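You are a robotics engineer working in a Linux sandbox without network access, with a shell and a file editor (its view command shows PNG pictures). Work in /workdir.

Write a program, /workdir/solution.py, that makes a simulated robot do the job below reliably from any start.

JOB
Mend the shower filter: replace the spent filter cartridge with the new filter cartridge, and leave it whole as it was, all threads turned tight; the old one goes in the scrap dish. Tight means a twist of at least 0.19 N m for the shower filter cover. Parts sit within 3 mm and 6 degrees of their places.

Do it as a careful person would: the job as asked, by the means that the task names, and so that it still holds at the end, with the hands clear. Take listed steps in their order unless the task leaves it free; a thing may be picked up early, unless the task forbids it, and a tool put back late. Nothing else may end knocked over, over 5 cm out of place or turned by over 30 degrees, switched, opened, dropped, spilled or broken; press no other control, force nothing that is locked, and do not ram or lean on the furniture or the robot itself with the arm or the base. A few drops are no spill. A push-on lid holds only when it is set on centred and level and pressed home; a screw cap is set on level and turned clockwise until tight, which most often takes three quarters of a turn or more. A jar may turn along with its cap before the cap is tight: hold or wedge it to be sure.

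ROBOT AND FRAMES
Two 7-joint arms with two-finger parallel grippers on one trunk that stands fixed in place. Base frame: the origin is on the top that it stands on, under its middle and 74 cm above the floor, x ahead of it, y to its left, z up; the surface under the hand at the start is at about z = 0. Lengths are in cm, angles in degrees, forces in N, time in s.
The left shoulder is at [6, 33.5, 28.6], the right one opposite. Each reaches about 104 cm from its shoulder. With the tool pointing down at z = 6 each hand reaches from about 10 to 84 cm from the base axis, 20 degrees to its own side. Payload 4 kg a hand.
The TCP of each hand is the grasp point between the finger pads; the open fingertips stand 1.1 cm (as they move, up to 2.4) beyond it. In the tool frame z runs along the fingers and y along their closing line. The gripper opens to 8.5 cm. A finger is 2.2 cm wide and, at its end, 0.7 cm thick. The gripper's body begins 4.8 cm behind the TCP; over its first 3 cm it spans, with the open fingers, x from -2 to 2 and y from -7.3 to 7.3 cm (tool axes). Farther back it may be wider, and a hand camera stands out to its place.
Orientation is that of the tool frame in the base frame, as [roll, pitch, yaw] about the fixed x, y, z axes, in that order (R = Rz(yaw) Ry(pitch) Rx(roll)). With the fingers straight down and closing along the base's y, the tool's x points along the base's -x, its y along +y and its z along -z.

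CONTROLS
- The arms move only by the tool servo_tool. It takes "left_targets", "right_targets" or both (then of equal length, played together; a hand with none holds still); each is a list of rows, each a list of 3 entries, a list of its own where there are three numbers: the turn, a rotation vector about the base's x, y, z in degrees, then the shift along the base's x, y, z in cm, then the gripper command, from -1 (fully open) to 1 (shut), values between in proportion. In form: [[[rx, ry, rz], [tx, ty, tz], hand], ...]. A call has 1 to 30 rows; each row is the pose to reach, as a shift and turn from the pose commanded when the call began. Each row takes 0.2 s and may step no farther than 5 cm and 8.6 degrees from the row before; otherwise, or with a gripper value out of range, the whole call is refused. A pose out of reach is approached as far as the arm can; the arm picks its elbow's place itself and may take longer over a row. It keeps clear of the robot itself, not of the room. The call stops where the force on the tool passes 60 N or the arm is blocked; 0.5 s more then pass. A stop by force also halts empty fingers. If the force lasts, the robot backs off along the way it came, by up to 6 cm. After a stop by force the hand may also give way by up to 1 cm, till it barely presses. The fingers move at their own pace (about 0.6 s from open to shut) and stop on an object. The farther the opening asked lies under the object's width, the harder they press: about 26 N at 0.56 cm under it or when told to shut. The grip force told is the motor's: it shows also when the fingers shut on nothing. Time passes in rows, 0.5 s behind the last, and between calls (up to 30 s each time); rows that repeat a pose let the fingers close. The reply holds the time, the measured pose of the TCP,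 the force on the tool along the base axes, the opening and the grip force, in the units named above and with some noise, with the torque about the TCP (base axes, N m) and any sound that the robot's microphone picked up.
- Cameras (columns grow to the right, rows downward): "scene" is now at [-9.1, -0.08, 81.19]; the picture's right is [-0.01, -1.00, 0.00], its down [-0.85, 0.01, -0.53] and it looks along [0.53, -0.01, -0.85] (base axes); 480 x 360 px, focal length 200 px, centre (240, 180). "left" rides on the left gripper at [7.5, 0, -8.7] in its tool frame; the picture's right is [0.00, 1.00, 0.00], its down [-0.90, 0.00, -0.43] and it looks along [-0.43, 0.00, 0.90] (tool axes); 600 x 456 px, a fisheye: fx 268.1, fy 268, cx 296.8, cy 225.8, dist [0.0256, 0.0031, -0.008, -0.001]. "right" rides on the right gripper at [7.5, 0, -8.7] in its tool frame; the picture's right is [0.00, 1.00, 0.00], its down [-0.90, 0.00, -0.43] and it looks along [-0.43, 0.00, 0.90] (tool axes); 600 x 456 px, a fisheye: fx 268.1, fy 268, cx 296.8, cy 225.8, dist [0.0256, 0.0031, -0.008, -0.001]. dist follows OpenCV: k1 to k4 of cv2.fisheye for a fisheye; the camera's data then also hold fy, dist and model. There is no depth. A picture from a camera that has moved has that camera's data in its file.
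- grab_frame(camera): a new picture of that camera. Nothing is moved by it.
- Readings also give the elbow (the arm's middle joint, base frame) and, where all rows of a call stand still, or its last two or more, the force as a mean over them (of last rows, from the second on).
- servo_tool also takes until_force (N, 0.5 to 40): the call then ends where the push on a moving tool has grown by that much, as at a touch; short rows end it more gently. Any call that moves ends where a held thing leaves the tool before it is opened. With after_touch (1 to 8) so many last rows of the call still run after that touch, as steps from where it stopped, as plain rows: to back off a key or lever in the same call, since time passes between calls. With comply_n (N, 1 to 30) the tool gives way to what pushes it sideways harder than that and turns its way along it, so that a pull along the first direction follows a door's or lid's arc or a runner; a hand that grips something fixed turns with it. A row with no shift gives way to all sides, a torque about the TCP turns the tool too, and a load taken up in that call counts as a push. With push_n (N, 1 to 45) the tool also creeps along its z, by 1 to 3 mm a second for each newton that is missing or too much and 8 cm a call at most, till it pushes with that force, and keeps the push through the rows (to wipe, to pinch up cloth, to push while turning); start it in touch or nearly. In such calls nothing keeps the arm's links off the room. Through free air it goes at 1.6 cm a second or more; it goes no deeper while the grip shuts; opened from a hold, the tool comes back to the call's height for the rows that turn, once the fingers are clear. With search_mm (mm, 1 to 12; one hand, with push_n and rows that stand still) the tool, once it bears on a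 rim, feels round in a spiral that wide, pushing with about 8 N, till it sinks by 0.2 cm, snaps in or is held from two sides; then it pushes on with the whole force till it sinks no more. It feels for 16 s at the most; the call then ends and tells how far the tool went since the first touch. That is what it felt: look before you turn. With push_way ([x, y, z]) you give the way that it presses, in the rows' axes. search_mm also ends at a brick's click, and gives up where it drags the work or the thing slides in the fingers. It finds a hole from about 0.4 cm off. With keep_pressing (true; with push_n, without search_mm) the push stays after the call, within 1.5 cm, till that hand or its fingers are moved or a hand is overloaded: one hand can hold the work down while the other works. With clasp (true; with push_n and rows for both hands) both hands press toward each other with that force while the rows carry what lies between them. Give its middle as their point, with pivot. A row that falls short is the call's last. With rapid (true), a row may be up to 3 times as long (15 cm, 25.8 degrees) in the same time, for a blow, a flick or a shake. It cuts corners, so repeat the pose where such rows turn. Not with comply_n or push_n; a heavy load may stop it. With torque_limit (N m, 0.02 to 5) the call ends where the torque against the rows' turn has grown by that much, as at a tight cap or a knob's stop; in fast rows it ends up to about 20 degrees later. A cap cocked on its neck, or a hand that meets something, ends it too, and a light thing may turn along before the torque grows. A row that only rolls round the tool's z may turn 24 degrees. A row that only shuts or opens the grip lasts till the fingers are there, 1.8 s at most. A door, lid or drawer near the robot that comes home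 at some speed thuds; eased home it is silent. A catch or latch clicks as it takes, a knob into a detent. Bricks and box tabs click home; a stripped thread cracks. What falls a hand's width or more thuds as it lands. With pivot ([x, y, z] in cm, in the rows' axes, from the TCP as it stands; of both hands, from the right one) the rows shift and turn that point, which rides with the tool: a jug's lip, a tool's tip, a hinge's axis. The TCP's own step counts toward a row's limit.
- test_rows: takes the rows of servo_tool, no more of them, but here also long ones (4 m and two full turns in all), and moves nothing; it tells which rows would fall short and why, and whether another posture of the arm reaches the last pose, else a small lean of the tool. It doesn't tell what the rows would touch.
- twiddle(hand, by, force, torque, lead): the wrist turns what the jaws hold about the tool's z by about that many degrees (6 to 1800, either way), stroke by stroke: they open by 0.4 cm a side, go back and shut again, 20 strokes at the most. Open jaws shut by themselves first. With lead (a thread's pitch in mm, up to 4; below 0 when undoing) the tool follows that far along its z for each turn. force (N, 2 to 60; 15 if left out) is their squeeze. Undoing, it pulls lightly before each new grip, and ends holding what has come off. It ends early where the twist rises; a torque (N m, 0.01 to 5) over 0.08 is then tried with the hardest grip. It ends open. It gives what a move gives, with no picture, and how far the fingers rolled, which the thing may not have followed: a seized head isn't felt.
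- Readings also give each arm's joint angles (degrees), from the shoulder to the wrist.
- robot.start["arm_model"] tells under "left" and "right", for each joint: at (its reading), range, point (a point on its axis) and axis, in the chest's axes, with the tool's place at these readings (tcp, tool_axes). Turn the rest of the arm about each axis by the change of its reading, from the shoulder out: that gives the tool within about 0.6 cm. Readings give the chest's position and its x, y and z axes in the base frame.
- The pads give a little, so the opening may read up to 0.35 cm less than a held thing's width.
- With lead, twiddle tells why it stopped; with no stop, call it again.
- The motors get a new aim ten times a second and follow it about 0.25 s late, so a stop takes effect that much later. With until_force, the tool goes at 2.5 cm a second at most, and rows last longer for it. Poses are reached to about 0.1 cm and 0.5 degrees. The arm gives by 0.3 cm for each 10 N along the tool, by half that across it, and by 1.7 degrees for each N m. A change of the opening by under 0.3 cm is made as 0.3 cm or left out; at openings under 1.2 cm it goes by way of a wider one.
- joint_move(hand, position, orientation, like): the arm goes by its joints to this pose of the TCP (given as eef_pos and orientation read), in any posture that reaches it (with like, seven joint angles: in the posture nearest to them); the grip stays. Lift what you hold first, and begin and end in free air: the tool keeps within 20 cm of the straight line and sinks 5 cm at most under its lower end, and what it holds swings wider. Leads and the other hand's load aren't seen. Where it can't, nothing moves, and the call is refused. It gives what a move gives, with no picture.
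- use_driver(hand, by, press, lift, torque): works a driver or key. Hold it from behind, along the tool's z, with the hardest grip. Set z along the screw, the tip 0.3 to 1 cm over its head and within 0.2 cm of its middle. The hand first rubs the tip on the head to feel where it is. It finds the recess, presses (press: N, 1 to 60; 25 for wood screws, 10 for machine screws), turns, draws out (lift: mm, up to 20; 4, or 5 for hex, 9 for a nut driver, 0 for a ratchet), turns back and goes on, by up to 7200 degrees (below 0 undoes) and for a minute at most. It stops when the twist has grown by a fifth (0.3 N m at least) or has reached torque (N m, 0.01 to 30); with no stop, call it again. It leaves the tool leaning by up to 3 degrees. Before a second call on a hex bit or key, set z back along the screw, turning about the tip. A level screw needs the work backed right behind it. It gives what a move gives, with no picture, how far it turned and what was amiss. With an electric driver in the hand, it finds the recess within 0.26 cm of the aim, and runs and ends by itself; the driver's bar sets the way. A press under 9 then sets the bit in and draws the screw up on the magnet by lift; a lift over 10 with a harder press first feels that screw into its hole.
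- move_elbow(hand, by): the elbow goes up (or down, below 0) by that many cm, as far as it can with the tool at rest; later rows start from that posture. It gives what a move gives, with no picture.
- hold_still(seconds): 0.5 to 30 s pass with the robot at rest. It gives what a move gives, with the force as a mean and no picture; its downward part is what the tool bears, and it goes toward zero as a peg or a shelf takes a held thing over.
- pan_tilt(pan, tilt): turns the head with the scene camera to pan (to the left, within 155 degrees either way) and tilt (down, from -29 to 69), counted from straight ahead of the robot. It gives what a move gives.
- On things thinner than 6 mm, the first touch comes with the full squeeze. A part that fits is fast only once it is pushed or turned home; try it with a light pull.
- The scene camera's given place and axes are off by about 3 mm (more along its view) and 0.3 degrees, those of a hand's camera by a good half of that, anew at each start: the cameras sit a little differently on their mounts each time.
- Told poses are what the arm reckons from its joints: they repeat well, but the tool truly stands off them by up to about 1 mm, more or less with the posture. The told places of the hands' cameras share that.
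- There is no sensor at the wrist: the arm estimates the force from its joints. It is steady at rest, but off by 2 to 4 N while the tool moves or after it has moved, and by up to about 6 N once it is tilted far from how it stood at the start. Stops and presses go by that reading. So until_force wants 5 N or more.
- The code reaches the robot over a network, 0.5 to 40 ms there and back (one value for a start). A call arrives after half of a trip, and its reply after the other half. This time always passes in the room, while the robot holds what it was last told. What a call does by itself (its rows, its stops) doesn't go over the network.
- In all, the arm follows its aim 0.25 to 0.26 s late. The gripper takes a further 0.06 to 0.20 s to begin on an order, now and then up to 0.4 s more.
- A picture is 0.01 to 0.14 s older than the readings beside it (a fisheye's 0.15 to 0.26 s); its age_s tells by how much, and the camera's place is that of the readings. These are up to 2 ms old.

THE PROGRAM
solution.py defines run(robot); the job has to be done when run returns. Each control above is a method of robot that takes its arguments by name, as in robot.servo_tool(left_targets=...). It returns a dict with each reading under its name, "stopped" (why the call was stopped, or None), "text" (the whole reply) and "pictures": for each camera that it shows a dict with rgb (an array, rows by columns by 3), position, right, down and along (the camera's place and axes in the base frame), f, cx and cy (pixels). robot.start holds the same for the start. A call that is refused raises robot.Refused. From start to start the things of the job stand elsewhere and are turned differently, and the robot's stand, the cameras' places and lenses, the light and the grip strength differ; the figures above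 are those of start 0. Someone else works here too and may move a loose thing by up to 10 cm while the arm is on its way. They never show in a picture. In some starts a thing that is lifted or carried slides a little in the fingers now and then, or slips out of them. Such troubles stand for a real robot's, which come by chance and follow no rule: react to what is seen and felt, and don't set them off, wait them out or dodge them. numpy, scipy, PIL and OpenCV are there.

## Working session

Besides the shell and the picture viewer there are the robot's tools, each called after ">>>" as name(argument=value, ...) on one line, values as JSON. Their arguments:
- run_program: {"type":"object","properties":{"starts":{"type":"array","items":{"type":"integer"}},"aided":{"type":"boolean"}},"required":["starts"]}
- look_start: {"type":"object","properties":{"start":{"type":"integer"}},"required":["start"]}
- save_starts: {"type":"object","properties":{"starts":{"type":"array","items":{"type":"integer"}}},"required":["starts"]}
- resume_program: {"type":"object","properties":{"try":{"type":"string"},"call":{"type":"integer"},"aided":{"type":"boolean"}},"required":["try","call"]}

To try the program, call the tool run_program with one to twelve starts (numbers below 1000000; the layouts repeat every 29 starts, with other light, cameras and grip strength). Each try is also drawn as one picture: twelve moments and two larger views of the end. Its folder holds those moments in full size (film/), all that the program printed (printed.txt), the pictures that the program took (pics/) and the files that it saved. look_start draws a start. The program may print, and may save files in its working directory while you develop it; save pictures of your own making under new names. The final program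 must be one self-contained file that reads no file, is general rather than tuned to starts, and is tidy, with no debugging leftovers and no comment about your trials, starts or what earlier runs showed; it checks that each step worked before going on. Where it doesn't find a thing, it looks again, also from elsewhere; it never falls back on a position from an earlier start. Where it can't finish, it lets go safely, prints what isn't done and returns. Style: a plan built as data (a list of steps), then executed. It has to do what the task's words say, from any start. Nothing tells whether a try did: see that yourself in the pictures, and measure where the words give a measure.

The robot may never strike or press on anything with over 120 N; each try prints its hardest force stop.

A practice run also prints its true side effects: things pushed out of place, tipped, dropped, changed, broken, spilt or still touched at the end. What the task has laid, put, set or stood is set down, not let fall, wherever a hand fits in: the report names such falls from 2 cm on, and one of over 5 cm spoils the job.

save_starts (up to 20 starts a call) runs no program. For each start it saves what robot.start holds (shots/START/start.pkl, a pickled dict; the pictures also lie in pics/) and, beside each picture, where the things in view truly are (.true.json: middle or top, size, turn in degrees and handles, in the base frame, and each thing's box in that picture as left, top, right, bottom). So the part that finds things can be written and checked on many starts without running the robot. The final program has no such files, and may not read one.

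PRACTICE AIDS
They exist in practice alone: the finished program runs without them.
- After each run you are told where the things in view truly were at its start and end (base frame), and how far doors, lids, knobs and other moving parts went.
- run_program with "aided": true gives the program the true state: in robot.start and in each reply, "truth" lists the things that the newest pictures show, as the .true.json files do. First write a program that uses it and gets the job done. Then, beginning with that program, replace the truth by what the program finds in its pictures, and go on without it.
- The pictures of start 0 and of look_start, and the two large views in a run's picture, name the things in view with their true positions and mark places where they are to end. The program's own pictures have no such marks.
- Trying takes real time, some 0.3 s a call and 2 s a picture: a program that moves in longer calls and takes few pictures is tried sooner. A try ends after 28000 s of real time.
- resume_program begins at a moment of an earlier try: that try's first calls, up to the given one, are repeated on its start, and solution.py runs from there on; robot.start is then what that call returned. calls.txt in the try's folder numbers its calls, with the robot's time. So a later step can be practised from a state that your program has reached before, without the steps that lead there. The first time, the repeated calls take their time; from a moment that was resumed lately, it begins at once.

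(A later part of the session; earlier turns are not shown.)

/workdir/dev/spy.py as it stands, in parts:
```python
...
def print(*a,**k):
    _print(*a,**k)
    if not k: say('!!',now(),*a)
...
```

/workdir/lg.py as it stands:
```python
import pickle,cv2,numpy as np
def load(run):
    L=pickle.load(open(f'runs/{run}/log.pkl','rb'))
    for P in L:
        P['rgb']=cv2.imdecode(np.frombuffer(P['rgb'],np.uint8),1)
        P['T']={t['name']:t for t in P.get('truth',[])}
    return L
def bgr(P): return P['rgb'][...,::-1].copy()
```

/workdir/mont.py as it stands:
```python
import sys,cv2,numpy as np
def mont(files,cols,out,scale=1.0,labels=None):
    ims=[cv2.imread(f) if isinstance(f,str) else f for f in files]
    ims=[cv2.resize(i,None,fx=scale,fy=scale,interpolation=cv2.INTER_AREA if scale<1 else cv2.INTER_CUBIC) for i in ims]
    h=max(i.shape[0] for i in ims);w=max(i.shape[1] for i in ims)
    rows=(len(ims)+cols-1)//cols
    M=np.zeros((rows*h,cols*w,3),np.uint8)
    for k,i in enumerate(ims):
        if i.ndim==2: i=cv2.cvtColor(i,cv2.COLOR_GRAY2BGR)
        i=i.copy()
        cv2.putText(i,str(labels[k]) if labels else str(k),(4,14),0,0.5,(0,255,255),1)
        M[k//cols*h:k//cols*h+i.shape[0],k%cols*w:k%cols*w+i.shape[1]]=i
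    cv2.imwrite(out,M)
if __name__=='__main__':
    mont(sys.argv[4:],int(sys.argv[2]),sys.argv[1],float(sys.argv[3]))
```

```bash
cd /workdir && sed -n 1,350p src/e_job.py
```

```text
# ---------------------------------------------------------------- the job

class Job:
    """The actions of the plan. Each one returns at once if its work is done,
    so that a step can be begun again after any trouble."""
    HIGH = 36.0
    HOLD_LEAN = 65.0
    ABOVE_HOLDER = 7.6
    STROKE = 285.0

    def __init__(self, robot):
        self.robot = robot
        readings = dict(robot.start)
        self.hands = [Hand(robot, side, readings) for side in ("left", "right")]
        self.worker, self.holder = self.hands
        self.eyes = Eyes(robot)
        self.bench = None
        self.held = None        # the part in the worker's fingers
        self.in_hand = None     # its pose in the tool's axes
        self.mark = None        # where the camera saw it in a good grip; None in a poor one
        self.missing = None     # a part that has to be found again
        self.wrong = []         # places where something else looked like the part sought

    # ---- moving about

    def outline(self):
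        """Balls round the worker and what it holds."""
        if not self.held:
            return hand_outline(max(self.worker.gap, self.worker.opening))
        points = rim_points(self.held, self.in_hand)
        return np.vstack([hand_outline(self.worker.gap), np.c_[points, np.full(len(points), 0.5)]])

    def move(self, corners, **options):
        """Move the worker, minding what it holds; False if it fell short."""
        arrived = self.worker.go(corners, **options)
        self.check_grip()
        return arrived

    def carry(self, corners, **options):
        if not self.move(corners, **options):
            raise Trouble("the working hand did not get where it was sent")

    def route(self, target):
        """The worker's way to a stance, no higher than the things on the way demand."""
        hand = self.worker
        path = np.vstack([hand.aim, hand.line(target, 1.5, 10.0)])
        needed = path[:, 2] - self.bench.headroom(path, self.outline(), 2.0) + 1.8
        needed = np.maximum(needed, min(hand.aim[2], target[2]) if self.held else path[:, 2])
        path[:, 2] = np.minimum(np.maximum.accumulate(needed), np.maximum.accumulate(needed[::-1])[::-1])
        return np.vstack([path, target])

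    def travel(self, target, rest=2):
        self.carry(self.route(target), step=2.5 if self.held else 4.0, rest=rest)

    def best(self, stances, gap, ignore=None):
        """Of the stances, the one with most room that is least strained."""
        hand = self.worker
        cost = (self.bench.crowding(stances, gap, ignore) + 3 * hand.strain(stances)
                + abs(stances[:, 3] - hand.aim[3]) / 400 - norm(stances[:, 4:]) / 100)
        return stances[np.argmin(cost)]

    def headings(self, point):
        return self.worker.unwound(self.bench.direction + np.arange(0, 360, 15.0), point)

    def above(self, point, z, heading=None):
        hand, position = self.worker, at_height(point, z)
        if heading is None:
            heading = hand.aim[3] + hand.radial(position) - hand.radial(hand.aim[:3])
            heading = np.clip(heading, hand.radial(position) - 135, hand.radial(position) + 135)
        return stance(position, heading, hand.lean_for(position))

    def stand_by(self, hand):
        """Lift a hand and move it out to its own side."""
        place = np.array([30.0, np.sign(hand.shoulder[1]) * 58.0, self.HIGH + 2])
        wound = np.clip(hand.wound, -135, 135)
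        hand.reach([hand.at(max(hand.aim[2], self.HIGH)), stance(place, hand.radial(place) + wound)], rest=0)

    def raise_elbow(self, hand):
        hand.readings.update(self.robot.move_elbow(hand=hand.side, by=20))

    def withdraw(self, _):
        if self.held:
            self.set_down(*self.free_spot())
        if self.bench:
            self.carry(self.worker.at(max(self.worker.aim[2], 26.0)))

    # ---- finding things

    def look(self):
        return self.eyes.look(self.worker.side)

    def look_at(self, point, z, sideways=None):
        """A view of a place from above; if a bearing is given, the picture's long side lies along it."""
        hand = self.worker
        outward = (point - hand.shoulder) * [1, 1, 0]
        point = point - outward + unit(outward) * np.clip(norm(outward), 26, 78)
        headings = self.headings(point) if sideways is None else hand.unwound(sideways + np.array([-90, 90]), point)
        stances = np.array([self.above(point - 6 * level(heading), z, heading) for heading in headings])
        lift = np.maximum(0, 1.8 - self.bench.headroom(stances, self.outline(), 2.0))
        stances[:, 2] += lift
        cost = lift + 3 * hand.strain(stances) + norm(stances[:, 4:]) / 5 + abs(headings - hand.aim[3]) / 60
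        self.move(self.route(stances[np.argmin(cost)]), step=2.5 if self.held else 4.0, rest=2)
        return self.look()

    def find_bench(self, _):
        """Find the board and the dish from the head, and choose the hand that works."""
        for hand in self.hands:
            self.stand_by(hand)
        for pan in (0, 20, -20):
            self.robot.pan_tilt(pan=pan, tilt=58)
            found = self.eyes.find_board(self.eyes.look("scene"))
            if found:
                break
        else:
            raise Trouble("the work board was not found")
        bench = self.bench = Bench(*found, [hand.shoulder for hand in self.hands])

        def awkwardness(hand):
            post, dish = (norm((point - hand.shoulder)[:2]) for point in (bench.post, bench.dish))
            return 3 * max(0, 33 - post) + 3 * max(0, post - 62) + max(0, 26 - dish) + max(0, dish - 66) + post / 50

        self.worker, self.holder = sorted(self.hands, key=awkwardness)

    def find_filter(self, part):
        """Look at the cover from several sides, to learn where it is and how the camera sits."""
        hand, bench = self.worker, self.bench
        hand.opening = 8.5
        hand.reach(stance(hand.aim[:3], hand.radial(hand.aim[:3])), spin=23, rest=0)
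        self.raise_elbow(hand)
        hand.reach(self.above(bench.post, self.HIGH), rest=0)
        radial, views = hand.radial(bench.post), []
        for z, roll, back in ((24, 0, 3), (15, 0, 7), (14.5, 0, 0), (14.5, 120, 0), (14.5, -120, 0)):
            hand.reach(self.above(bench.post - back * level(radial), z, radial + roll), spin=23 if roll else 8, rest=2)
            view = self.look()
            post, score = self.eyes.find_post([view], part, bench.post, 1.0 if views else 6.0)
            if score > 0.38:
                views.append(view)
                bench.post = post
        if len(views) < 3:
            raise Trouble("the filter was not found")
        bench.post = self.eyes.calibrate(views, bench.post)
        bench.middle = bench.middle + bench.post - bench.place(*NEST_ON_BOARD)

    def sight(self, part, views, reach):
        """Update a loose part's pose; False if the views don't show it near where it was."""
        pose, score = self.eyes.find_loose(views, part, self.bench, self.bench.loose[part].centre, reach)
        if score > CERTAINTY[part] - DOUBT:
            self.bench.loose[part] = pose
        return score > CERTAINTY[part] - DOUBT

    def refresh(self, view):
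        """Follow the things in view that somebody has moved."""
        bench = self.bench
        self.see_dish(view, bench.dish)
        for part, known in bench.loose.items():
            pose, score = self.eyes.find_loose([view], part, bench, known.centre, 11.5, self.wrong)
            if score > CERTAINTY[part] + 0.03 and norm(pose.centre - known.centre) > 1.5:
                bench.loose[part] = pose

    def search(self, part):
        """Look for a loose part all over the bench, checking each likely place from nearer by."""
        bench = self.bench
        last = bench.loose[part].centre if part in bench.loose else (bench.post + bench.dish) / 2
        places = sorted((bench.place(u, v) for u in (-32, 0, 32) for v in (0, -20)), key=lambda place: norm(place - last))
        best, best_pose = CERTAINTY[part] - DOUBT, None
        for place, turn in [(last, 0), (last, 90)] + [(place, 0) for place in places]:
            far = self.look_at(place, 26.0, bench.direction + turn)
            self.see_dish(far, bench.dish)
            for _ in range(2):
                pose, score = self.eyes.find_loose([far], part, bench, place, 45.0, self.wrong)
                if score < CERTAINTY[part] - DOUBT:
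                    break
                seen, score = self.eyes.find_loose([self.look_at(pose.centre, 15.0), far], part, bench, pose.centre, 3.0)
                if score > CERTAINTY[part]:
                    bench.loose[part] = seen
                    return
                if score > best:
                    best, best_pose = score, seen
                self.wrong.append(pose.centre)
        self.wrong = []
        if best_pose is None:
            raise Trouble(f"the {part.name} was not found")
        bench.loose[part] = best_pose

    def find(self, part):
        """A view from above that shows a loose part, where it was or elsewhere."""
        for _ in range(3):
            view = self.look_at(self.bench.loose[part].centre, 15.0)
            self.refresh(view)
            if self.sight(part, [view], 2.0):
                return view
            self.search(part)
        raise Trouble(f"the {part.name} could not be found for sure")

    def see_dish(self, view, near):
        dish, clearness = self.eyes.find_dish(view, near, 12.0)
        if clearness > 0.55:
            self.bench.dish = dish
        return clearness > 0.55

    def see_post(self, view):
        """Update the post's place from whatever is topmost on it."""
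        bench = self.bench
        top = bench.stack[-1] if bench.stack else None
        post, score = self.eyes.find_post([view], top, bench.post, 1.0)
        if score < 0.4:
            raise Trouble(f"the {top.name if top else 'post'} is not where it should be")
        bench.post = post

    def recover(self):
        """Find a part that went astray: it may have fallen onto the post."""
        part, hand, bench = self.missing, self.worker, self.bench
        if part is None:
            return
        self.move(hand.at(max(hand.aim[2], 17.0)), rest=0)
        if norm((bench.loose[part].centre - bench.post)[:2]) < 8:
            self.travel(self.above(bench.post, 17.0))
            views, top = [self.look()], bench.stack[-1] if bench.stack else None
            with_it = self.eyes.find_post(views, part, bench.post, 0.3, POST_TOP - part.seat)[1]
            if with_it > max(0.3, self.eyes.find_post(views, top, bench.post, 0.3)[1] - 0.1):
                del bench.loose[part]
                bench.stack.append(part)
                self.missing = None
                if part is not COVER:
                    self.press_home(part)
                return
        self.search(part)
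        self.missing = None

    # ---- what the worker holds

    def lose(self, part, near, message):
        """Note that a part has to be looked for, and give the attempt up."""
        if part in self.bench.stack:
            self.bench.stack.remove(part)
        self.bench.loose[part] = upright(part, near, self.bench.floor(near))
        self.missing = part
        raise Trouble(f"the {part.name} {message}")

    def check_grip(self):
        part, hand = self.held, self.worker
        if part and (hand.gap < part.radius or hand.read("gripper_force") < 3):
            self.let_go()
            self.lose(part, hand.position, "slipped out of the fingers")

    def see_held(self, view):
        self.in_hand, _ = self.eyes.find_held(view, self.worker, self.held, self.in_hand, True)

    def seen_offset(self, view):
        return self.eyes.find_held(view, self.worker, self.held, self.in_hand, False)[0].centre[0]

    def sits_well(self, view):
        """Whether the held part is still in the good grip in which it was taken."""
        if self.mark is None or abs(self.seen_offset(view) - self.mark) > 0.15:
            self.mark = None
            self.see_held(view)
        return self.mark is not None

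    def close_on(self, part, pose):
        hand = self.worker
        hand.grip(0.0 if part in self.bench.stack else part.squeeze)
        if abs(hand.gap - 2 * part.radius + 0.12) > 0.36:
            hand.grip(min(8.5, 2 * part.radius + 2))
            hand.go(hand.shifted(-4 * hand.turn.apply(UP)))
            raise Trouble(f"the fingers did not close on the {part.name}")
        back = hand.turn.inv()
        self.held, self.mark = part, None
        self.in_hand = Pose(back.apply(pose.centre - hand.position) * [1, 0, 1], unit(back.apply(pose.axis) * [1, 0, 1]))

    def let_go(self):
        self.worker.grip(min(8.5, 2 * self.held.radius + 1.5))
        self.held = None

    # ---- taking and leaving loose parts

    @staticmethod
    def grip_height(part):
        """Of the TCP over the middle of an upright part."""
        return part.bite + tip_reach(2 * part.radius) - part.height / 2

    def grasps(self, part, pose):
        """Stances in which the fingers can take a part by its round side. For
        one that lies, the hand leans toward its top, so that it can stand it up."""
        hand, toward = self.worker, unit(pose.axis * [1, 1, 0])
        if pose.tilt < 35:
            lean = lean_to(toward, pose.tilt) if pose.tilt > 3 else hand.lean_for(pose.centre + 2 * UP)
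            position = pose.centre + self.grip_height(part) * pose.axis
            return np.array([stance(position, heading, lean) for heading in self.headings(position)])
        ways = [toward, -toward] if part is not COVER and pose.tilt > 80 else [toward]
        grasps = np.array([stance(pose.centre, hand.unwound(bearing(way), pose.centre), lean_to(way, lean))
                           for way in ways for lean in (30, 15)])
        grasps[:, :3] -= (tip_reach(2 * part.radius) - min(1.1, part.radius - 1)) * turn_of(grasps).apply(UP)
        return grasps

    def grasp(self, part):
        """Take a loose part, looking at it again on the way down."""
        hand, bench = self.worker, self.bench
        hand.opening = min(8.5, 2 * part.radius + 2.4)
        overview = self.find(part)
        planned = self.best(self.grasps(part, bench.loose[part]), hand.opening, part)
        clear = part.height - part.bite + 3.0
        self.travel(backed(planned, clear))
        seen = self.sight(part, [self.look(), overview], 1.5)
        pose = bench.loose[part]
        grasp = min(self.grasps(part, pose), key=lambda grasp: norm(grasp[3:] - planned[3:]))
        if not seen or norm(grasp[:3] - planned[:3]) > 1.5 or norm(grasp[3:] - planned[3:]) > 25:
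            raise Trouble(f"the {part.name} is not as it was seen before")
        hand.reach(backed(grasp, clear), rest=0)
        if hand.go(grasp, step=0.5, until_force=12):
            hand.settle(grasp)
        elif norm(hand.position - grasp[:3]) > 0.6:
            hand.go(backed(hand.aim, clear))
            raise Trouble(f"the fingers met something at the {part.name}")
        self.close_on(part, pose)
        del bench.loose[part]
        self.wrong = []
        view = self.look()
        if pose.tilt > 3:
            self.see_held(view)
        if abs(pitch_of(self.in_hand)) < 6:
            self.mark = self.seen_offset(view)
        self.carry(hand.shifted(2.5 * UP), step=1.5, rest=2)
        self.sits_well(self.look())

    def pick_up(self, part):
        """Get a part into a good grip, standing it up or setting it down first if need be."""
        if part in self.bench.stack:
            return
        for _ in range(4):
            if self.held is not part:
                self.grasp(part)
            if self.mark is not None:
                return
            self.set_down(*self.free_spot())
        raise Trouble(f"the {part.name} does not sit well in the fingers")

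    def holding_stance(self, point, foot, heading):
        """The stance that holds the part upright with its foot at this height."""
        pitch, centre = pitch_of(self.in_hand), upright(self.held, point, foot).centre
        lean = lean_to(level(heading), -pitch) if abs(pitch) > 2.5 else self.worker.lean_for(centre + 2 * UP)
        pose = stance(centre, heading, lean)
        return pose - stance(turn_of(pose).apply(self.in_hand.centre), 0)

    def set_down(self, point, heading):
        """Stand the held part at a place, let go and see that it is there."""
        hand, part, bench = self.worker, self.held, self.bench
        floor = bench.floor(point)
        target = self.holding_stance(point, floor, heading)
```

```bash
cd /workdir && sed -n 351,700p src/e_job.py; cat dev/spy.py
```

```text
        self.travel(target + stance(3.0 * UP, 0), rest=1)
        touched = hand.feel_down(target[2] - 2.0, target[2])
        self.check_grip()
        if not touched:
            raise Trouble(f"the {part.name} found no footing")
        self.let_go()
        bench.loose[part] = upright(part, point, floor)
        hand.go(backed(hand.aim, part.height - part.bite + 3.0), rest=2)
        if not self.sight(part, [self.look()], 3.0):
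            self.lose(part, point, "did not stay where it was put")

    def free_spot(self):
        """The best place and heading for putting the held part aside."""
        bench, hand, part = self.bench, self.worker, self.held
        spots = np.array([bench.place(u, v) for u, v in grid(np.arange(-38, 38.1, 1.5), np.arange(-3.6, 3.7, 1.8))])
        wanted = [(bench.post, 11.5, 2), (bench.dish, 11.5, 2), (np.zeros(3), 20, 3), (self.holder.shoulder, 22, 3)]
        wanted += [(pose.centre, 12 if COVER in (part, other) else 8, 1) for other, pose in bench.loose.items()]
        cost = norm(spots - hand.aim[:3]) / 15
        for point, distance, weight in wanted:
            cost += weight * np.maximum(0, distance - norm((spots - point)[:, :2])) ** 1.5
        span = norm((spots - hand.shoulder)[:, :2])
        cost += 3 * np.maximum(0, 28.5 - span) + 3 * np.maximum(0, span - 68)
        if SPENT in bench.stack and part.height > 2:
            side = level(self.hold_stance()[0][3] + 180)
            along = np.clip((spots - bench.post) @ side, 0, 2.4 * part.height)
            cost += 3 * np.maximum(0, 12 - norm((spots - bench.post - along[:, None] * side)[:, :2]))
        choices = []
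        for index in np.argsort(cost)[:40]:
            headings = self.headings(spots[index])
            stances = np.array([self.holding_stance(spots[index], BOARD_TOP, heading) for heading in headings])
            room = (bench.crowding(stances, min(8.5, 2 * part.radius + 2.4)) + 3 * hand.strain(stances)
                    + abs(headings - hand.aim[3]) / 400)
            choices.append((cost[index] + room.min(), index, headings[np.argmin(room)]))
        _, index, heading = min(choices)
        return spots[index], heading

    def put_aside(self, part):
        """Leave a part standing clear of the filter."""
        bench = self.bench
        for _ in range(3):
            if self.held is not part:
                if bench.loose[part].tilt < 20 and norm((bench.loose[part].centre - bench.post)[:2]) > 9:
                    return
                self.grasp(part)
            self.set_down(*self.free_spot())
        if bench.loose[part].tilt > 20:
            raise Trouble(f"the {part.name} does not stand")

    def discard(self, part):
        """Stand a part in the dish, unless it is seen to be there."""
        bench = self.bench
        if self.held is not part:
            view = self.find(part)
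            if self.see_dish(view, bench.loose[part].centre) and bench.in_dish(bench.loose[part].centre):
                return
        if self.held is not part or abs(pitch_of(self.in_hand)) > 20:
            self.pick_up(part)
        if not any(self.see_dish(self.look_at(bench.dish, z, turn), bench.dish)
                   for z, turn in ((10.0, None), (20.0, bench.direction), (24.0, bench.direction + 90))):
            raise Trouble("the dish was not found")
        stances = np.array([self.holding_stance(bench.dish, 4.0, heading) for heading in self.headings(bench.dish)])
        self.set_down(bench.dish, self.best(stances, 6.0)[3])
        if not bench.in_dish(bench.loose[part].centre):
            raise Trouble(f"the {part.name} is not in the dish")

    # ---- the cover's thread

    def straddle(self, part):
        """See that the cover is on the filter, and bring the open fingers down round it."""
        hand, bench = self.worker, self.bench
        hand.opening = 8.5
        self.travel(self.above(bench.post, 15.0))
        if self.eyes.find_post([self.look()], part, bench.post, 0.3, THREAD_RISE)[1] < 0.3:
            self.lose(part, bench.post, "is not on the filter")
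        hand.settle(stance(upright(part, bench.post, part.seat).centre + self.grip_height(part) * UP, hand.aim[3]), step=1.5)

    def stroke(self, angle, lift=0.0):
        """Wind the open hand back, grip the cover and turn it along its thread."""
        hand = self.worker
        hand.reach(stance(hand.aim[:3], hand.radial(hand.aim[:3]) - angle / 2), spin=23, rest=0)
        hand.grip(0.0)
        hand.go(hand.shifted((angle * THREAD_RISE / THREAD_ANGLE + lift) * UP, angle), spin=23, rest=0, pressing=True)

    def unscrew(self, part):
        hand, bench = self.worker, self.bench
        if part not in bench.stack:
            return
        self.straddle(part)
        for _ in range(int(THREAD_ANGLE // self.STROKE)):
            self.stroke(self.STROKE)
            hand.grip(7.0)
        self.stroke(self.STROKE, 0.3)
        z = hand.position[2]
        self.close_on(part, Pose(hand.position - self.grip_height(part) * UP, UP))
        if not self.eyes.base_shows(self.lift_off(), bench.post, bench.stack[0]):
            hand.feel_down(z - 1.5, z)
            self.let_go()
            bench.stack.append(part)
            raise Trouble("the cover did not come off the base")

    def lift_off(self):
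        """Lift the held part clear of the post; gives a view of it."""
        self.bench.stack.remove(self.held)
        foot = self.worker.aim[2] - self.in_hand.centre[2] - self.held.height / 2
        self.carry(self.worker.shifted((POST_TOP + 2.2 - foot) * UP), step=1.5, rest=2)
        view = self.look()
        self.see_held(view)
        return view

    def tighten(self, part):
        """Turn the cover down its thread until it resists, and feel that it is home."""
        hand = self.worker
        self.straddle(part)
        hand.reach(hand.shifted(THREAD_RISE * UP), rest=0)
        for angle in [self.STROKE] * 4 + [90.0] * 6:
            self.stroke(-angle)
            loaded = hand.read("ft_torque")[2]
            hand.grip(7.0)
            tight = loaded - hand.read("ft_torque")[2] > 0.33
            if tight:
                break
        hand.grip(8.5)
        hand.reach(hand.at(15.0), rest=0)
        hand.grip(0.0)
        top = part.seat + part.height + tip_reach(0.0)
        hand.feel_down(top - 0.6, top)
        home = abs(hand.position[2] - top) < 0.25
        hand.reach(hand.at(16.0), rest=0)
        if not home:
            self.unscrew(part)
        if not (tight and home):
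            raise Trouble("the cover did not come tight on its seat")

    # ---- pulling parts off the post

    def hold_stance(self):
        """The stance in which the holder best takes the base by its flange, and how crowded it is."""
        hand, bench = self.holder, self.bench
        own = np.sign(hand.shoulder[1])
        angles = own * np.arange(45, 136, 5.0)
        stances = np.array([stance(at_height(bench.post + 0.7 * level(angle), 3.9),
                                   hand.unwound(angle + 180, bench.post + 29 * level(angle)),
                                   lean_to(level(angle), self.HOLD_LEAN)) for angle in angles])
        wrist = backed(stances, hand.WRIST)[:, :3]
        span = norm(wrist - hand.shoulder)
        crowding = sum(bench.crowding(backed(stances, far), 8.0, balls=PALM_AND_WRIST) for far in (0, 6))
        cost = (np.minimum(crowding, 6) + np.maximum(0, 29 - span) + np.maximum(0, span - 63)
                + np.maximum(0, 26 - norm(wrist[:, :2])) + abs(angles - own * 80) / 40
                + np.maximum(0, abs(stances[:, 3] - hand.radial(wrist)) - 165) / 10)
        return stances[np.argmin(cost)], crowding[np.argmin(cost)]

    def make_room(self, part):
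        """Look where the holder has to be, and move any loose part that stands there."""
        bench = self.bench
        if part not in bench.stack:
            return
        if self.held:
            self.set_down(*self.free_spot())
        heading = self.hold_stance()[0][3]
        self.refresh(self.look_at(bench.post - 6 * level(heading), 18.0, heading))
        for _ in range(2):
            hold, crowding = self.hold_stance()
            distance = {other: norm((pose.centre - bench.post + 8 * level(hold[3]))[:2]) - other.height
                        for other, pose in bench.loose.items()}
            if crowding < 3 or min(distance.values()) > 10:
                return
            self.grasp(min(distance, key=distance.get))
            self.set_down(*self.free_spot())

    def hold_base(self, target):
        """Grip the base and bear down on it; gives the hand's height with the base in its nest."""
        hand, near = self.holder, backed(target, 8.0)
        hand.opening = 8.0
        hand.reach(np.r_[near[:2], self.HIGH, near[3:]], rest=0)
        self.raise_elbow(hand)
        hand.reach(near, rest=0)
        hand.settle(target, step=1.5)
        hand.grip(0.0)
        if abs(hand.gap - 2 * FLANGE_RADIUS) > 0.35:
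            raise Trouble("the holding hand did not get the base")
        rest_height = hand.position[2]
        hand.go(hand.shifted(-0.9 * UP), step=0.3, pressing=True)
        return rest_height

    def release_base(self):
        hand = self.holder
        hand.sync()
        hand.grip(8.0)
        hand.go(backed(hand.aim, 8.0), rest=0)
        self.stand_by(hand)

    def pull(self, distance, rest_height):
        """Draw the gripped part upward while the holder keeps the base down."""
        steps = int(np.ceil(distance / 0.8))
        for _ in range(steps):
            self.carry(self.worker.shifted(distance / steps * UP), step=0.4, rest=0, pressing=True)
            lifted = self.holder.position[2] - rest_height
            if lifted > 0.15:
                self.holder.go(self.holder.at(max(self.holder.aim[2] - lifted - 0.2, rest_height - 2.2)), pressing=True)

    def pull_off(self, part):
        hand, bench = self.worker, self.bench
        if part not in bench.stack:
            return
        hold, _ = self.hold_stance()
        hand.opening = 2 * part.radius + 1.8
        self.travel(self.above(bench.post, 20.0, hand.unwound(hold[3], bench.post)), rest=0)
        try:
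            rest_height = self.hold_base(hold)
            hand.reach(hand.at(13.5), rest=2)
            self.see_post(self.look())
            pose = upright(part, bench.post, part.seat)
            z = pose.centre[2] + self.grip_height(part)
            hand.settle(stance(at_height(bench.post, max(z, self.ABOVE_HOLDER)), hand.aim[3]), step=1.0)
            self.close_on(part, pose)
            if z < self.ABOVE_HOLDER:
                self.pull(2.0, rest_height)
                self.let_go()
                pose.centre[2] = hand.position[2] - self.in_hand.centre[2]
                hand.reach(hand.at(pose.centre[2] + self.grip_height(part)), step=1.0)
                self.close_on(part, pose)
            self.pull(POST_TOP + 0.8 - (pose.centre[2] - part.height / 2), rest_height)
            self.lift_off()
        finally:
            if self.held in bench.stack:
                self.let_go()
            self.release_base()

    # ---- putting parts on the post

    def aim_at_post(self, part):
        """Bring the held part over the post, having seen both; gives the hand's heading."""
        bench = self.bench
        stances = np.array([self.holding_stance(bench.post, part.seat, heading) for heading in self.headings(bench.post)])
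        stances[:, 2] = np.maximum(stances[:, 2], 12.0)
        heading = self.best(stances, 7.0)[3]
        self.travel(self.holding_stance(bench.post - 5 * level(heading), POST_TOP + 2.3, heading))
        view = self.look()
        if not self.sits_well(view):
            raise Trouble(f"the {part.name} slid in the fingers")
        self.see_post(view)
        return heading

    def put_on(self, part):
        """Lower the held part over the post. Where it lands on the tip, it is tried a little to each side."""
        hand, bench = self.worker, self.bench
        if part in bench.stack:
            return
        heading = self.aim_at_post(part)
        foot = part.seat + THREAD_RISE * (part is COVER)
        seated = self.holding_stance(bench.post, foot, heading)[2]
        allowed = POST_TOP - 0.12 - foot if part.snug else 0.4
        for offset in [np.zeros(3), *(0.18 * level(heading + np.array([0, 180, 90, 270]))), np.zeros(3)]:
            self.carry(self.holding_stance(bench.post + offset, POST_TOP + 1.5, heading), step=2, rest=2)
            if not self.sits_well(self.look()):
                raise Trouble(f"the {part.name} slid in the fingers")
            hand.settle(self.holding_stance(bench.post + offset, POST_TOP + 0.6, heading), step=1.0)
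            hand.feel_down(seated - 0.3, seated)
            self.check_grip()
            if hand.position[2] < seated + allowed:
                break
        else:
            if not part.snug:
                self.mark = None
                self.carry(self.holding_stance(bench.post, POST_TOP + 2.0, heading), step=2)
                raise Trouble(f"the {part.name} did not go over the post")
        if part.snug:
            hand.push_down(seated, 35)
        elif part is COVER:
            hand.go(hand.shifted(-0.03 * UP, -20), rest=0, pressing=True)
        self.let_go()
        bench.stack.append(part)
        hand.reach(hand.at(15.0), rest=0)

    def press_home(self, part):
        """Press a part down with the fingertips on both sides of the post, and feel that it is on its seat."""
        hand, bench = self.worker, self.bench
        hand.opening = 2.0
        home = part.seat + part.height + tip_reach(2.0)
        start = home + POST_TOP - part.seat + 0.6
        self.travel(self.above(bench.post, max(start, 15.0)), rest=0)
        hand.settle(stance(at_height(bench.post, start), hand.aim[3]))
        hand.feel_down(home - 0.5, home)
        reached = hand.push_down(home - 0.5, 20)
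        if reached > home + 0.15:
            reached = hand.push_down(home, 48)
        hand.reach(hand.at(max(reached + 2, 13.5)), rest=2)
        if abs(reached - home) > 0.25:
            self.lose(part, bench.post, "is not on its seat")
        self.see_post(self.look())


# ---------------------------------------------------------------- the plan

PULL_OFF = (Job.make_room, Job.pull_off)
FIT = (Job.pick_up, Job.put_on)

PLAN = [
    ("find the filter and the dish", COVER, (Job.find_bench, Job.find_filter)),
    ("find the new cartridge", NEW, (Job.search,)),
    ("unscrew the cover and put it aside", COVER, (Job.unscrew, Job.put_aside)),
    ("pull the seal off and put it aside", SEAL, (*PULL_OFF, Job.put_aside)),
    ("take the screen off and put it aside", SCREEN, (*PULL_OFF, Job.put_aside)),
    ("pull the spent cartridge off and put it in the dish", SPENT, (*PULL_OFF, Job.discard)),
    ("fit the new cartridge", NEW, (*FIT, Job.press_home)),
    ("put the screen back", SCREEN, (*FIT, Job.press_home)),
    ("put the seal back", SEAL, (*FIT, Job.press_home)),
    ("screw the cover on tight", COVER, (*FIT, Job.tighten)),
    ("see that the spent cartridge is in the dish", SPENT, (Job.discard,)),
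]
RETREAT = ("take the hands away", None, (Job.withdraw,))
ATTEMPTS = 7


def execute(job, step):
    """Carry a step out, beginning it again after each trouble; False if it could not be done."""
    text, part, actions = step
    for _ in range(ATTEMPTS):
        try:
            job.recover()
            for action in actions:
                action(job, part)
            return True
        except (Trouble, job.robot.Refused) as trouble:
            print(f"{text}: {trouble}")
    return False


def run(robot):
    job = Job(robot)
    for index, step in enumerate(PLAN):
        if not execute(job, step):
            print("Not done: " + "; ".join(text for text, _, _ in PLAN[index:]))
            break
    else:
        print("The filter has its new cartridge and is tight; the spent one is in the dish.")
    job.missing = None
    execute(job, RETREAT)


# ---- development harness
import pickle, sys, functools
np.set_printoptions(suppress=True, precision=2)
NAMES={COVER:'shower filter cover',SEAL:'filter seal',SCREEN:'steel sediment screen',SPENT:'spent filter cartridge',NEW:'new filter cartridge'}
LOG=[]; T={}; JOB=[]; OUT=open('trace.txt','w')
def say(*a): print(*a,file=OUT,flush=True)
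def now(): return JOB[0].worker.readings['time']
def look(s,camera):
    rep=s.robot.grab_frame(camera=camera); j=JOB[0]; h=j.worker
    P=dict(rep['pictures'][camera]); v=View(dict(P),np.zeros(6) if camera=='scene' else s.mount); v.n=len(LOG)
    P['rgb']=cv2.imencode('.png',P['rgb'])[1].tobytes(); f=sys._getframe(1)
    while f.f_code.co_name in('look','look_at','<genexpr>','w'): f=f.f_back
    P.update(side=camera,tag=f.f_code.co_name,step=j.step,truth=rep.get('truth',[]),tcp=h.position,rpy=h.read('orientation'),gap=h.gap,time=now(),held=j.held.name if j.held else None,stack=[p.name for p in j.bench.stack] if j.bench else [],mount=s.mount.copy())
    LOG.append(P)
    for t in P['truth']:
        o=T.get(t['name'])
        if o and 'centre' in t and norm(np.subtract(t['centre'],o['centre']))>0.45 and t['name'] not in (NAMES.get(j.held),NAMES.get(j.last)): say('   MOVED',t['name'],o['centre'],t['centre'],t['tilt'])
        T[t['name']]=t
    if j.held: j.last=j.held
    return v
Eyes.look=look
def spy(cls,name,text):
    f=getattr(cls,name)
    @functools.wraps(f)
    def w(s,*a,**k):
        r=f(s,*a,**k); t=text(s,r,*a,**k)
        if t: say('   %5.1f #%d %s<%s'%(now(),len(LOG)-1,name,sys._getframe(1).f_code.co_name),t)
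        return r
    setattr(cls,name,w)
def tr(n): return T.get(n,{})
def err(p,n): return 'err %s tilt %s'%(p-tr(n)['centre'],tr(n)['tilt']) if n in T else ''
spy(Eyes,'find_board',lambda s,r,v:'%s %s'%(r,err(r[0],'shower filter work board') if r else ''))
spy(Eyes,'find_dish',lambda s,r,v,near,reach:'%s %.2f %s'%(r[0][:2],r[1],err(r[0],'scrap dish')) if r[1]>0.3 else '')
spy(Eyes,'find_post',lambda s,r,v,p,*a:'' if sys._getframe(3).f_code.co_name=='calibrate' or sys._getframe(2).f_code.co_name=='calibrate' else '%s %s %.2f %s'%(p and p.name,r[0][:2],r[1],err(r[0],'shower filter base')))
spy(Eyes,'calibrate',lambda s,r,*a:'%s mount %s %s'%(r,s.mount,err(r,'shower filter base')))
spy(Eyes,'base_shows',lambda s,r,v,post,c:'%s %.2f %.2f'%(r,s.match([v],COLLAR,post[None])[0],s.match([v],OUTLINES[c],upright(c,post,c.seat).centre[None])[0]))
spy(Eyes,'find_loose',lambda s,r,v,p,*a:r[0] and (r[1]>0.4 or a[2]!=11.5) and '%s n%d %s tilt %.0f dir %.0f s %.2f %s'%(p.name,len(v),r[0].centre,r[0].tilt,bearing(r[0].axis),r[1],err(r[0].centre,NAMES[p])))
spy(Eyes,'find_held',lambda s,r,v,h,p,b,slid:'%s %s %s pitch %.0f s %.2f was %s true %s'%(p.name,'free' if slid else 'x',r[0].centre,pitch_of(r[0]),r[1],b.centre,(h.turn.inv().apply(tr(NAMES[p])['centre']-h.position),tr(NAMES[p])['tilt']) if NAMES[p] in T else ''))
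spy(Hand,'feel_down',lambda s,r,low,exp:'%s over %.2f'%(r,s.position[2]-exp))
spy(Hand,'push_down',lambda s,r,low,f:'over %.2f'%(r-low))
def go_text(s,r,*a,**k):
    t=s.readings['text']; extra=[l for l in t.split('\n') if l and not l.startswith(('left','right','chest','head','time','stopped'))]
    if (not r and 'until_force' not in k) or extra: return '%s ok %s p %s F %s J %s %s %s'%(s.side,r,s.position,s.read('ft_force'),s.read('joint angles').round(),(s.readings['stopped'] or '')[:110],extra)
spy(Hand,'go',go_text)
spy(Job,'stroke',lambda s,r,a,*k:'%.0f T %.2f grip %.0f gap %.2f'%(a,s.worker.read('ft_torque')[2],s.worker.read('gripper_force'),s.worker.gap))
spy(Job,'close_on',lambda s,r,p,pose:'%s gap %.2f force %.0f at %s'%(p.name,s.worker.gap,s.worker.read('gripper_force'),s.worker.aim))
spy(Job,'free_spot',lambda s,r:'%s %.0f'%(r[0][:2],r[1]))
spy(Job,'hold_base',lambda s,r,t:'%s J %s'%(t,s.holder.read('joint angles').round()))
_init=Job.__init__
def init(s,robot): _init(s,robot); JOB.append(s); s.last=None; s.step=''
Job.__init__=init
_execute=execute
def execute(job,step):
    job.step=step[0]; say('==',step[0],now()); return _execute(job,step)
_print=print
def print(*a,**k):
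    _print(*a,**k)
    if not k: say('!!',now(),*a)
def dump(): pickle.dump(LOG,open('log.pkl','wb'))
_run=run
def run(robot):
    try: _run(robot)
    finally: dump()
```

```bash
cd /workdir && ls runs | tail -8 && cat dev/vw.py && grep -n "find_board\|calibrate\|hold_base\|free_spot\|ok False\|!!\|==" runs/031_start14/trace.txt | cut -c1-220 | head -60
```

```text
029_start4
029_start8
029_start9
030_start1
031_start1
031_start14
031_start2
031_start6
import sys; sys.path.insert(0,'/workdir')
for f in ('a_base','b_hand','c_vision','d_room'): exec(open(f'/workdir/src/{f}.py').read())
from lg import load,bgr
from mont import mont
import glob,pickle,json,time
np.set_printoptions(suppress=True,precision=3,linewidth=200)
NAMES={COVER:'shower filter cover',SEAL:'filter seal',SCREEN:'steel sediment screen',SPENT:'spent filter cartridge',NEW:'new filter cartridge'}
PART={p.name:p for p in NAMES}
def draw(im,view,outline,centre,axis,scale=1,origin=(0,0),col=(0,0,255)):
    a,b=across(axis)
    for r,h,_ in outline:
        if r==0: continue
        px=view.project(centre+h*axis+r*(level(np.arange(0,360,12.))[:,:2]@np.array([a,b])))
        for q in (px-origin+0.5)*scale-0.5: cv2.circle(im,(int(q[0]*8),int(q[1]*8)),6,col,-1,cv2.LINE_AA,3)
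def zoom(view,shapes,w=60,size=330,at=None):
    c=view.project(shapes[0][1] if at is None else at); o=np.round(c).astype(int)-w
    im=cv2.getRectSubPix(view.picture['rgb'][...,::-1].copy(),(2*w,2*w),(float(o[0]+w-0.5),float(o[1]+w-0.5)))
    im=cv2.resize(im,(size,size),interpolation=cv2.INTER_CUBIC)
    for s in shapes: draw(im,view,*s,scale=size/2/w,origin=o)
    return im
def bench_of(L):
    T={}
    for P in L[::-1]: T.update(P['T'])
    g=lambda n:at_height(T[n]['centre'],0)
    B=Bench(g('shower filter work board'),T['shower filter work board']['yaw'],g('scrap dish'),[np.array([6,33.5,28.6]),np.array([6,-33.5,28.6])]); B.post=g('shower filter base'); return B
1:== find the filter and the dish 0.0
2:     7.9 #0 find_dish<find_board [72.81 -8.93] 0.72 
3:     7.9 #0 find_board<find_bench (array([49.23, -7.3 ,  0.  ]), np.float64(359.89238726188785), array([72.81, -8.93,  0.  ])) 
9:    28.2 #5 calibrate<find_filter [31.05 -9.99  0.  ] mount [ 0.08  0.07 -0.06  0.05  0.01  0.  ] err [ 0.05 -0.09 -4.8 ] tilt 0
10:== find the new cartridge 28.2
14:== unscrew the cover and put it aside 34.1
23:    79.6 #9 free_spot<put_aside [ 51.55 -11.23] 150
26:== pull the seal off and put it aside 88.3
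37:   107.8 #15 free_spot<make_room [20.06 -3.97] -60
46:   131.2 #20 free_spot<make_room [20.06 -3.97] -60
49:   153.1 #21 hold_base<pull_off [  31.17   -9.3     3.9  -100.    -64.01   11.29] J [-20.  98. -68. 123. -42. -13. 149.]
53:   164.9 #23 go<release_base left ok False p [32.5  -2.19  6.33] F [-3.  -2.  -1.1] J [-29.  86. -62. 127. -42.  -0. 147.]  []
54:   170.0 #23 free_spot<put_aside [41.06 -4.01] -90
57:== take the screen off and put it aside 177.1
67:   195.0 #29 free_spot<make_room [41.06 -4.01] -90
78:   213.1 #33 go<move right ok False p [41.09 -4.04  5.89] F [-0.2  0.   0.3] J [  46.   38.   11.  104.  -11.   38. -120.] stopped in row 4 (right hand): the held thing left the tool; the commanded pose is now the mea
79:!! 214.0 take the screen off and put it aside: the seal slipped out of the fingers
92:   237.9 #40 free_spot<make_room [41.06 -4.01] -90
104:   257.4 #45 free_spot<make_room [41.06 -4.01] -90
107:   281.5 #46 hold_base<pull_off [  31.16   -9.46    3.9  -100.    -64.01   11.29] J [-20.  98. -69. 123. -43. -13. 150.]
111:   295.1 #48 go<release_base left ok False p [32.45 -2.4   6.25] F [-2.7 -2.6 -0.2] J [-28.  86. -62. 126. -44.  -0. 148.]  []
112:   300.2 #48 free_spot<put_aside [60.56 -4.04] -75
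115:== pull the spent cartridge off and put it in the dish 309.0
124:   327.2 #54 free_spot<make_room [41.06 -4.01] -90
137:   346.9 #59 free_spot<make_room [41.06 -4.01] -90
139:!! 354.8 pull the spent cartridge off and put it in the dish: the seal slipped out of the fingers
152:   377.6 #66 free_spot<make_room [41.06 -4.01] -90
165:   397.6 #71 free_spot<make_room [41.06 -4.01] -90
168:   419.5 #72 hold_base<pull_off [  31.19   -9.49    3.9  -100.    -64.01   11.29] J [-19.  98. -69. 123. -42. -14. 149.]
173:   443.4 #74 go<release_base left ok False p [32.49 -2.29  6.27] F [-2.8 -2.8 -1.6] J [-28.  86. -62. 127. -43.  -1. 147.]  []
177:== fit the new cartridge 460.7
193:== put the screen back 511.1
210:== put the seal back 545.2
227:== screw the cover on tight 580.1
236:   599.0 #101 go<move right ok False p [38.27 -7.22 13.04] F [0.6 1.6 0.6] J [  57.   28.   26.  109.  -16.   47. -113.] stopped in row 8 (right hand): the held thing left the tool; the commanded pose is now the meas
237:!! 600.3 screw the cover on tight: the cover slipped out of the fingers
260:== see that the spent cartridge is in the dish 693.9
265:!! 697.0 The filter has its new cartridge and is tight; the spent one is in the dish.
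266:== take the hands away 697.0
```

```bash
cd /workdir && for r in runs/031_start1 runs/031_start2 runs/031_start6; do echo $r; grep -n "hold_base\|ok False\|!!" $r/trace.txt | cut -c1-230; done
```

```text
runs/031_start1
30:   121.6 #11 hold_base<pull_off [  55.94  -12.89    3.9  -100.    -64.01   11.29] J [  5.  74. -26.  74. -59.  49. 134.]
34:   135.2 #13 go<release_base left ok False p [57.24 -5.81  6.36] F [3.3 2.2 0. ] J [ -1.  70. -24.  76. -56.  54. 134.]  []
42:   168.5 #15 hold_base<pull_off [  56.04  -12.98    3.9  -100.    -64.01   11.29] J [  8.  73. -20.  73. -64.  52. 137.]
46:   181.6 #17 go<release_base left ok False p [57.31 -5.72  6.32] F [ 1.9  1.9 -0.4] J [  1.  69. -19.  76. -60.  58. 136.]  []
53:   220.5 #19 hold_base<pull_off [  56.08  -13.02    3.9  -100.    -64.01   11.29] J [ 12.  72. -13.  74. -71.  57. 139.]
58:   241.8 #21 go<release_base left ok False p [57.36 -5.72  6.29] F [ 2.8  2.1 -0.1] J [  5.  68. -12.  76. -67.  62. 139.]  []
134:!! 475.6 The filter has its new cartridge and is tight; the spent one is in the dish.
runs/031_start2
28:   114.3 #11 hold_base<pull_off [ 25.57 -10.65   3.9  105.    62.79  16.82] J [-46.  81. -44. 134. -26.  16. 151.]
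32:   126.3 #13 go<release_base right ok False p [ 27.39 -17.73   6.34] F [-0.7 -1.  -1.9] J [-52.  69. -39. 130. -23.  34. 149.]  []
38:   159.1 #15 hold_base<pull_off [ 25.41 -10.59   3.9  105.    62.79  16.82] J [-45.  81. -44. 134. -28.  16. 152.]
42:   172.8 #17 go<release_base right ok False p [ 27.25 -17.7    6.19] F [-0.3 -0.6 -4.4] J [-51.  70. -38. 129. -23.  35. 150.]  []
48:   206.0 #19 hold_base<pull_off [ 25.33 -10.62   3.9  105.    62.79  16.82] J [-46.  82. -45. 134. -25.  16. 150.]
53:   229.3 #21 go<release_base right ok False p [ 27.15 -17.74   6.24] F [-2.4 -0.8 -2. ] J [-52.  70. -40. 130. -21.  34. 148.]  []
105:   376.8 #43 go<push_down left ok False p [25.35 -9.87 10.89] F [ 1.9 -0.4  2.6] J [ 92.  40.  41.  99. -31.  54. -98.] stopped in row 1 (left hand): the held thing left the tool; the commanded pose is now the measured one []
130:!! 460.9 The filter has its new cartridge and is tight; the spent one is in the dish.
runs/031_start6
30:   121.0 #11 hold_base<pull_off [  20.34   19.7     3.9  -110.    -61.08   22.23] J [-55.  74. -33. 134. -13.  32. 152.]
34:   133.0 #13 go<release_base left ok False p [22.82 26.55  6.32] F [1.3 0.5 2.5] J [-60.  65. -31. 126. -10.  49. 151.]  []
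43:   165.2 #15 hold_base<pull_off [  20.22   19.59    3.9  -110.    -61.08   22.23] J [-55.  74. -32. 134. -13.  31. 153.]
47:   179.2 #17 go<release_base left ok False p [22.71 26.47  6.3 ] F [1.1 0.2 1.1] J [-61.  65. -31. 126.  -9.  49. 151.]  []
57:   211.5 #19 hold_base<pull_off [  20.2    19.58    3.9  -110.    -61.08   22.23] J [-55.  74. -33. 134. -12.  32. 151.]
62:   231.8 #21 go<release_base left ok False p [22.7  26.53  6.28] F [ 2.4 -0.1  2.9] J [-60.  65. -31. 126.  -9.  50. 150.]  []
114:   371.7 #43 go<push_down right ok False p [19.89 19.07 10.87] F [0.9 0.7 2.2] J [ 51.  50. -45.  82.  38.  63.  47.] stopped in row 1 (right hand): the held thing left the tool; the commanded pose is now the measured one []
130:!! 393.9 screw the cover on tight: the cover slid in the fingers
157:!! 494.0 The filter has its new cartridge and is tight; the spent one is in the dish.
```

```bash
cd /workdir && cat > dev/leaf.py <<'E'
import json,glob,numpy as np
np.set_printoptions(suppress=True,precision=1)
for s in range(29):
    T={}
    for f in glob.glob(f'shots/{s}/pics/*.true.json'):
        j=json.load(open(f))
        for t in (j if isinstance(j,list) else j.get('things',j.get('truth',[]))): T[t['name']]=t
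    if s==0: print(T.keys()); print([t for n,t in T.items() if 'leaf' in n or 'instr' in n or 'sheet' in n])
    b=T.get('shower filter work board'); 
    L=[t for n,t in T.items() if 'leaf' in n or 'instr' in n or 'sheet' in n or 'card' in n]
    if not b or not L: print(s,'-'); continue
    a=np.radians(b['yaw']); u=np.array([np.cos(a),np.sin(a)]); v=np.array([-u[1],u[0]])
    for l in L:
        c=np.array(l.get('centre',l.get('top')))
        d=c[:2]-np.array(b['centre'][:2]); print(s,round(b['yaw']),np.array(b['centre'][:2]),'leaflet u,v,z',np.array([d@u,d@v,c[2]]),l.get('size'),l.get('yaw'),l.get('tilt'))
E
python3 dev/leaf.py
```

```text
dict_keys(['new filter cartridge', 'shower filter cover', 'scrap', 'shower filter leaflet', 'shower filter base', 'shower filter work board', 'scrap dish'])
[{'name': 'shower filter leaflet', 'centre': [29.7, -22.7, 13.3], 'size': [42.0, 19.3, 26.5], 'yaw': 125.0, 'tilt': 0, 'foot_top_z': [0.0, 26.5], 'box': [-12, -80, 237, 205]}]
0 135 [41.4 -2.5] leaflet u,v,z [-6.  22.6 13.3] [42.0, 19.3, 26.5] 125.0 0
1 135 [41.4 -2.5] leaflet u,v,z [-11.8  22.8  13.3] [42.0, 19.3, 26.5] 127.0 0
2 45 [36.4  4.6] leaflet u,v,z [ 6.8 23.2 13.3] [42.0, 19.3, 26.5] 52.0 0
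3 45 [43.5  4.6] leaflet u,v,z [ 2.9 25.8 13.3] [42.0, 19.3, 26.5] 55.0 0
4 45 [43.5  4.6] leaflet u,v,z [-6.3 20.7 13.3] [42.0, 19.3, 26.5] 45.0 0
5 90 [37.5 -1. ] leaflet u,v,z [ 4.9 21.5 13.3] [42.0, 19.3, 26.5] 91.0 0
6 -90 [22.5  1. ] leaflet u,v,z [ 6.9 25.7 13.3] [42.0, 19.3, 26.5] -90.0 0
7 135 [41.4 -2.5] leaflet u,v,z [-9.1 20.6 13.3] [42.0, 19.3, 26.5] 136.0 0
8 90 [37.5 -1. ] leaflet u,v,z [-1.3 20.3 13.3] [42.0, 19.3, 26.5] 94.0 0
9 135 [41.4 -2.5] leaflet u,v,z [-2.  24.7 13.3] [42.0, 19.3, 26.5] 136.0 0
10 -90 [27.5  6. ] leaflet u,v,z [ 4.5 23.  13.3] [42.0, 19.3, 26.5] -103.0 0
11 135 [41.4 -2.5] leaflet u,v,z [-3.  20.4 13.3] [42.0, 19.3, 26.5] 140.0 0
12 135 [41.4 -2.5] leaflet u,v,z [-7.7 26.1 13.3] [42.0, 19.3, 26.5] 143.0 0
13 45 [36.4  4.6] leaflet u,v,z [ 9.7 20.3 13.3] [42.0, 19.3, 26.5] 48.0 0
14 0 [49.  -7.5] leaflet u,v,z [11.8 20.2 13.3] [42.0, 19.3, 26.5] 3.0 0
15 -90 [27.5  6. ] leaflet u,v,z [-3.7 26.  13.3] [42.0, 19.3, 26.5] -105.0 0
16 -90 [27.5  6. ] leaflet u,v,z [-1.7 23.2 13.3] [42.0, 19.3, 26.5] -88.0 0
17 90 [42.5 -6. ] leaflet u,v,z [ 4.1 25.1 13.3] [42.0, 19.3, 26.5] 91.0 0
18 135 [41.4 -2.5] leaflet u,v,z [-1.4 21.8 13.3] [42.0, 19.3, 26.5] 144.0 0
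19 -90 [27.5  6. ] leaflet u,v,z [11.  22.1 13.3] [42.0, 19.3, 26.5] -80.0 0
20 90 [42.5 -6. ] leaflet u,v,z [ 8.6 24.2 13.3] [42.0, 19.3, 26.5] 92.0 0
21 135 [41.4 -2.5] leaflet u,v,z [ 1.1 24.7 13.3] [42.0, 19.3, 26.5] 126.0 0
22 0 [ 44.  -12.5] leaflet u,v,z [-6.3 21.5 13.3] [42.0, 19.3, 26.5] -4.0 0
23 0 [ 44.  -12.5] leaflet u,v,z [-10.1  23.   13.3] [42.0, 19.3, 26.5] 4.0 0
24 135 [41.4 -2.5] leaflet u,v,z [-13.5  23.4  13.3] [42.0, 19.3, 26.5] 144.0 0
25 0 [ 44.  -12.5] leaflet u,v,z [ 1.6 22.8 13.3] [42.0, 19.3, 26.5] -10.0 0
26 45 [43.5  4.6] leaflet u,v,z [ 1.8 25.1 13.3] [42.0, 19.3, 26.5] 56.0 0
27 -90 [27.5  6. ] leaflet u,v,z [ 5.6 25.3 13.3] [42.0, 19.3, 26.5] -101.0 0
28 0 [ 44.  -12.5] leaflet u,v,z [ 5.9 20.3 13.3] [42.0, 19.3, 26.5] 5.0 0
```

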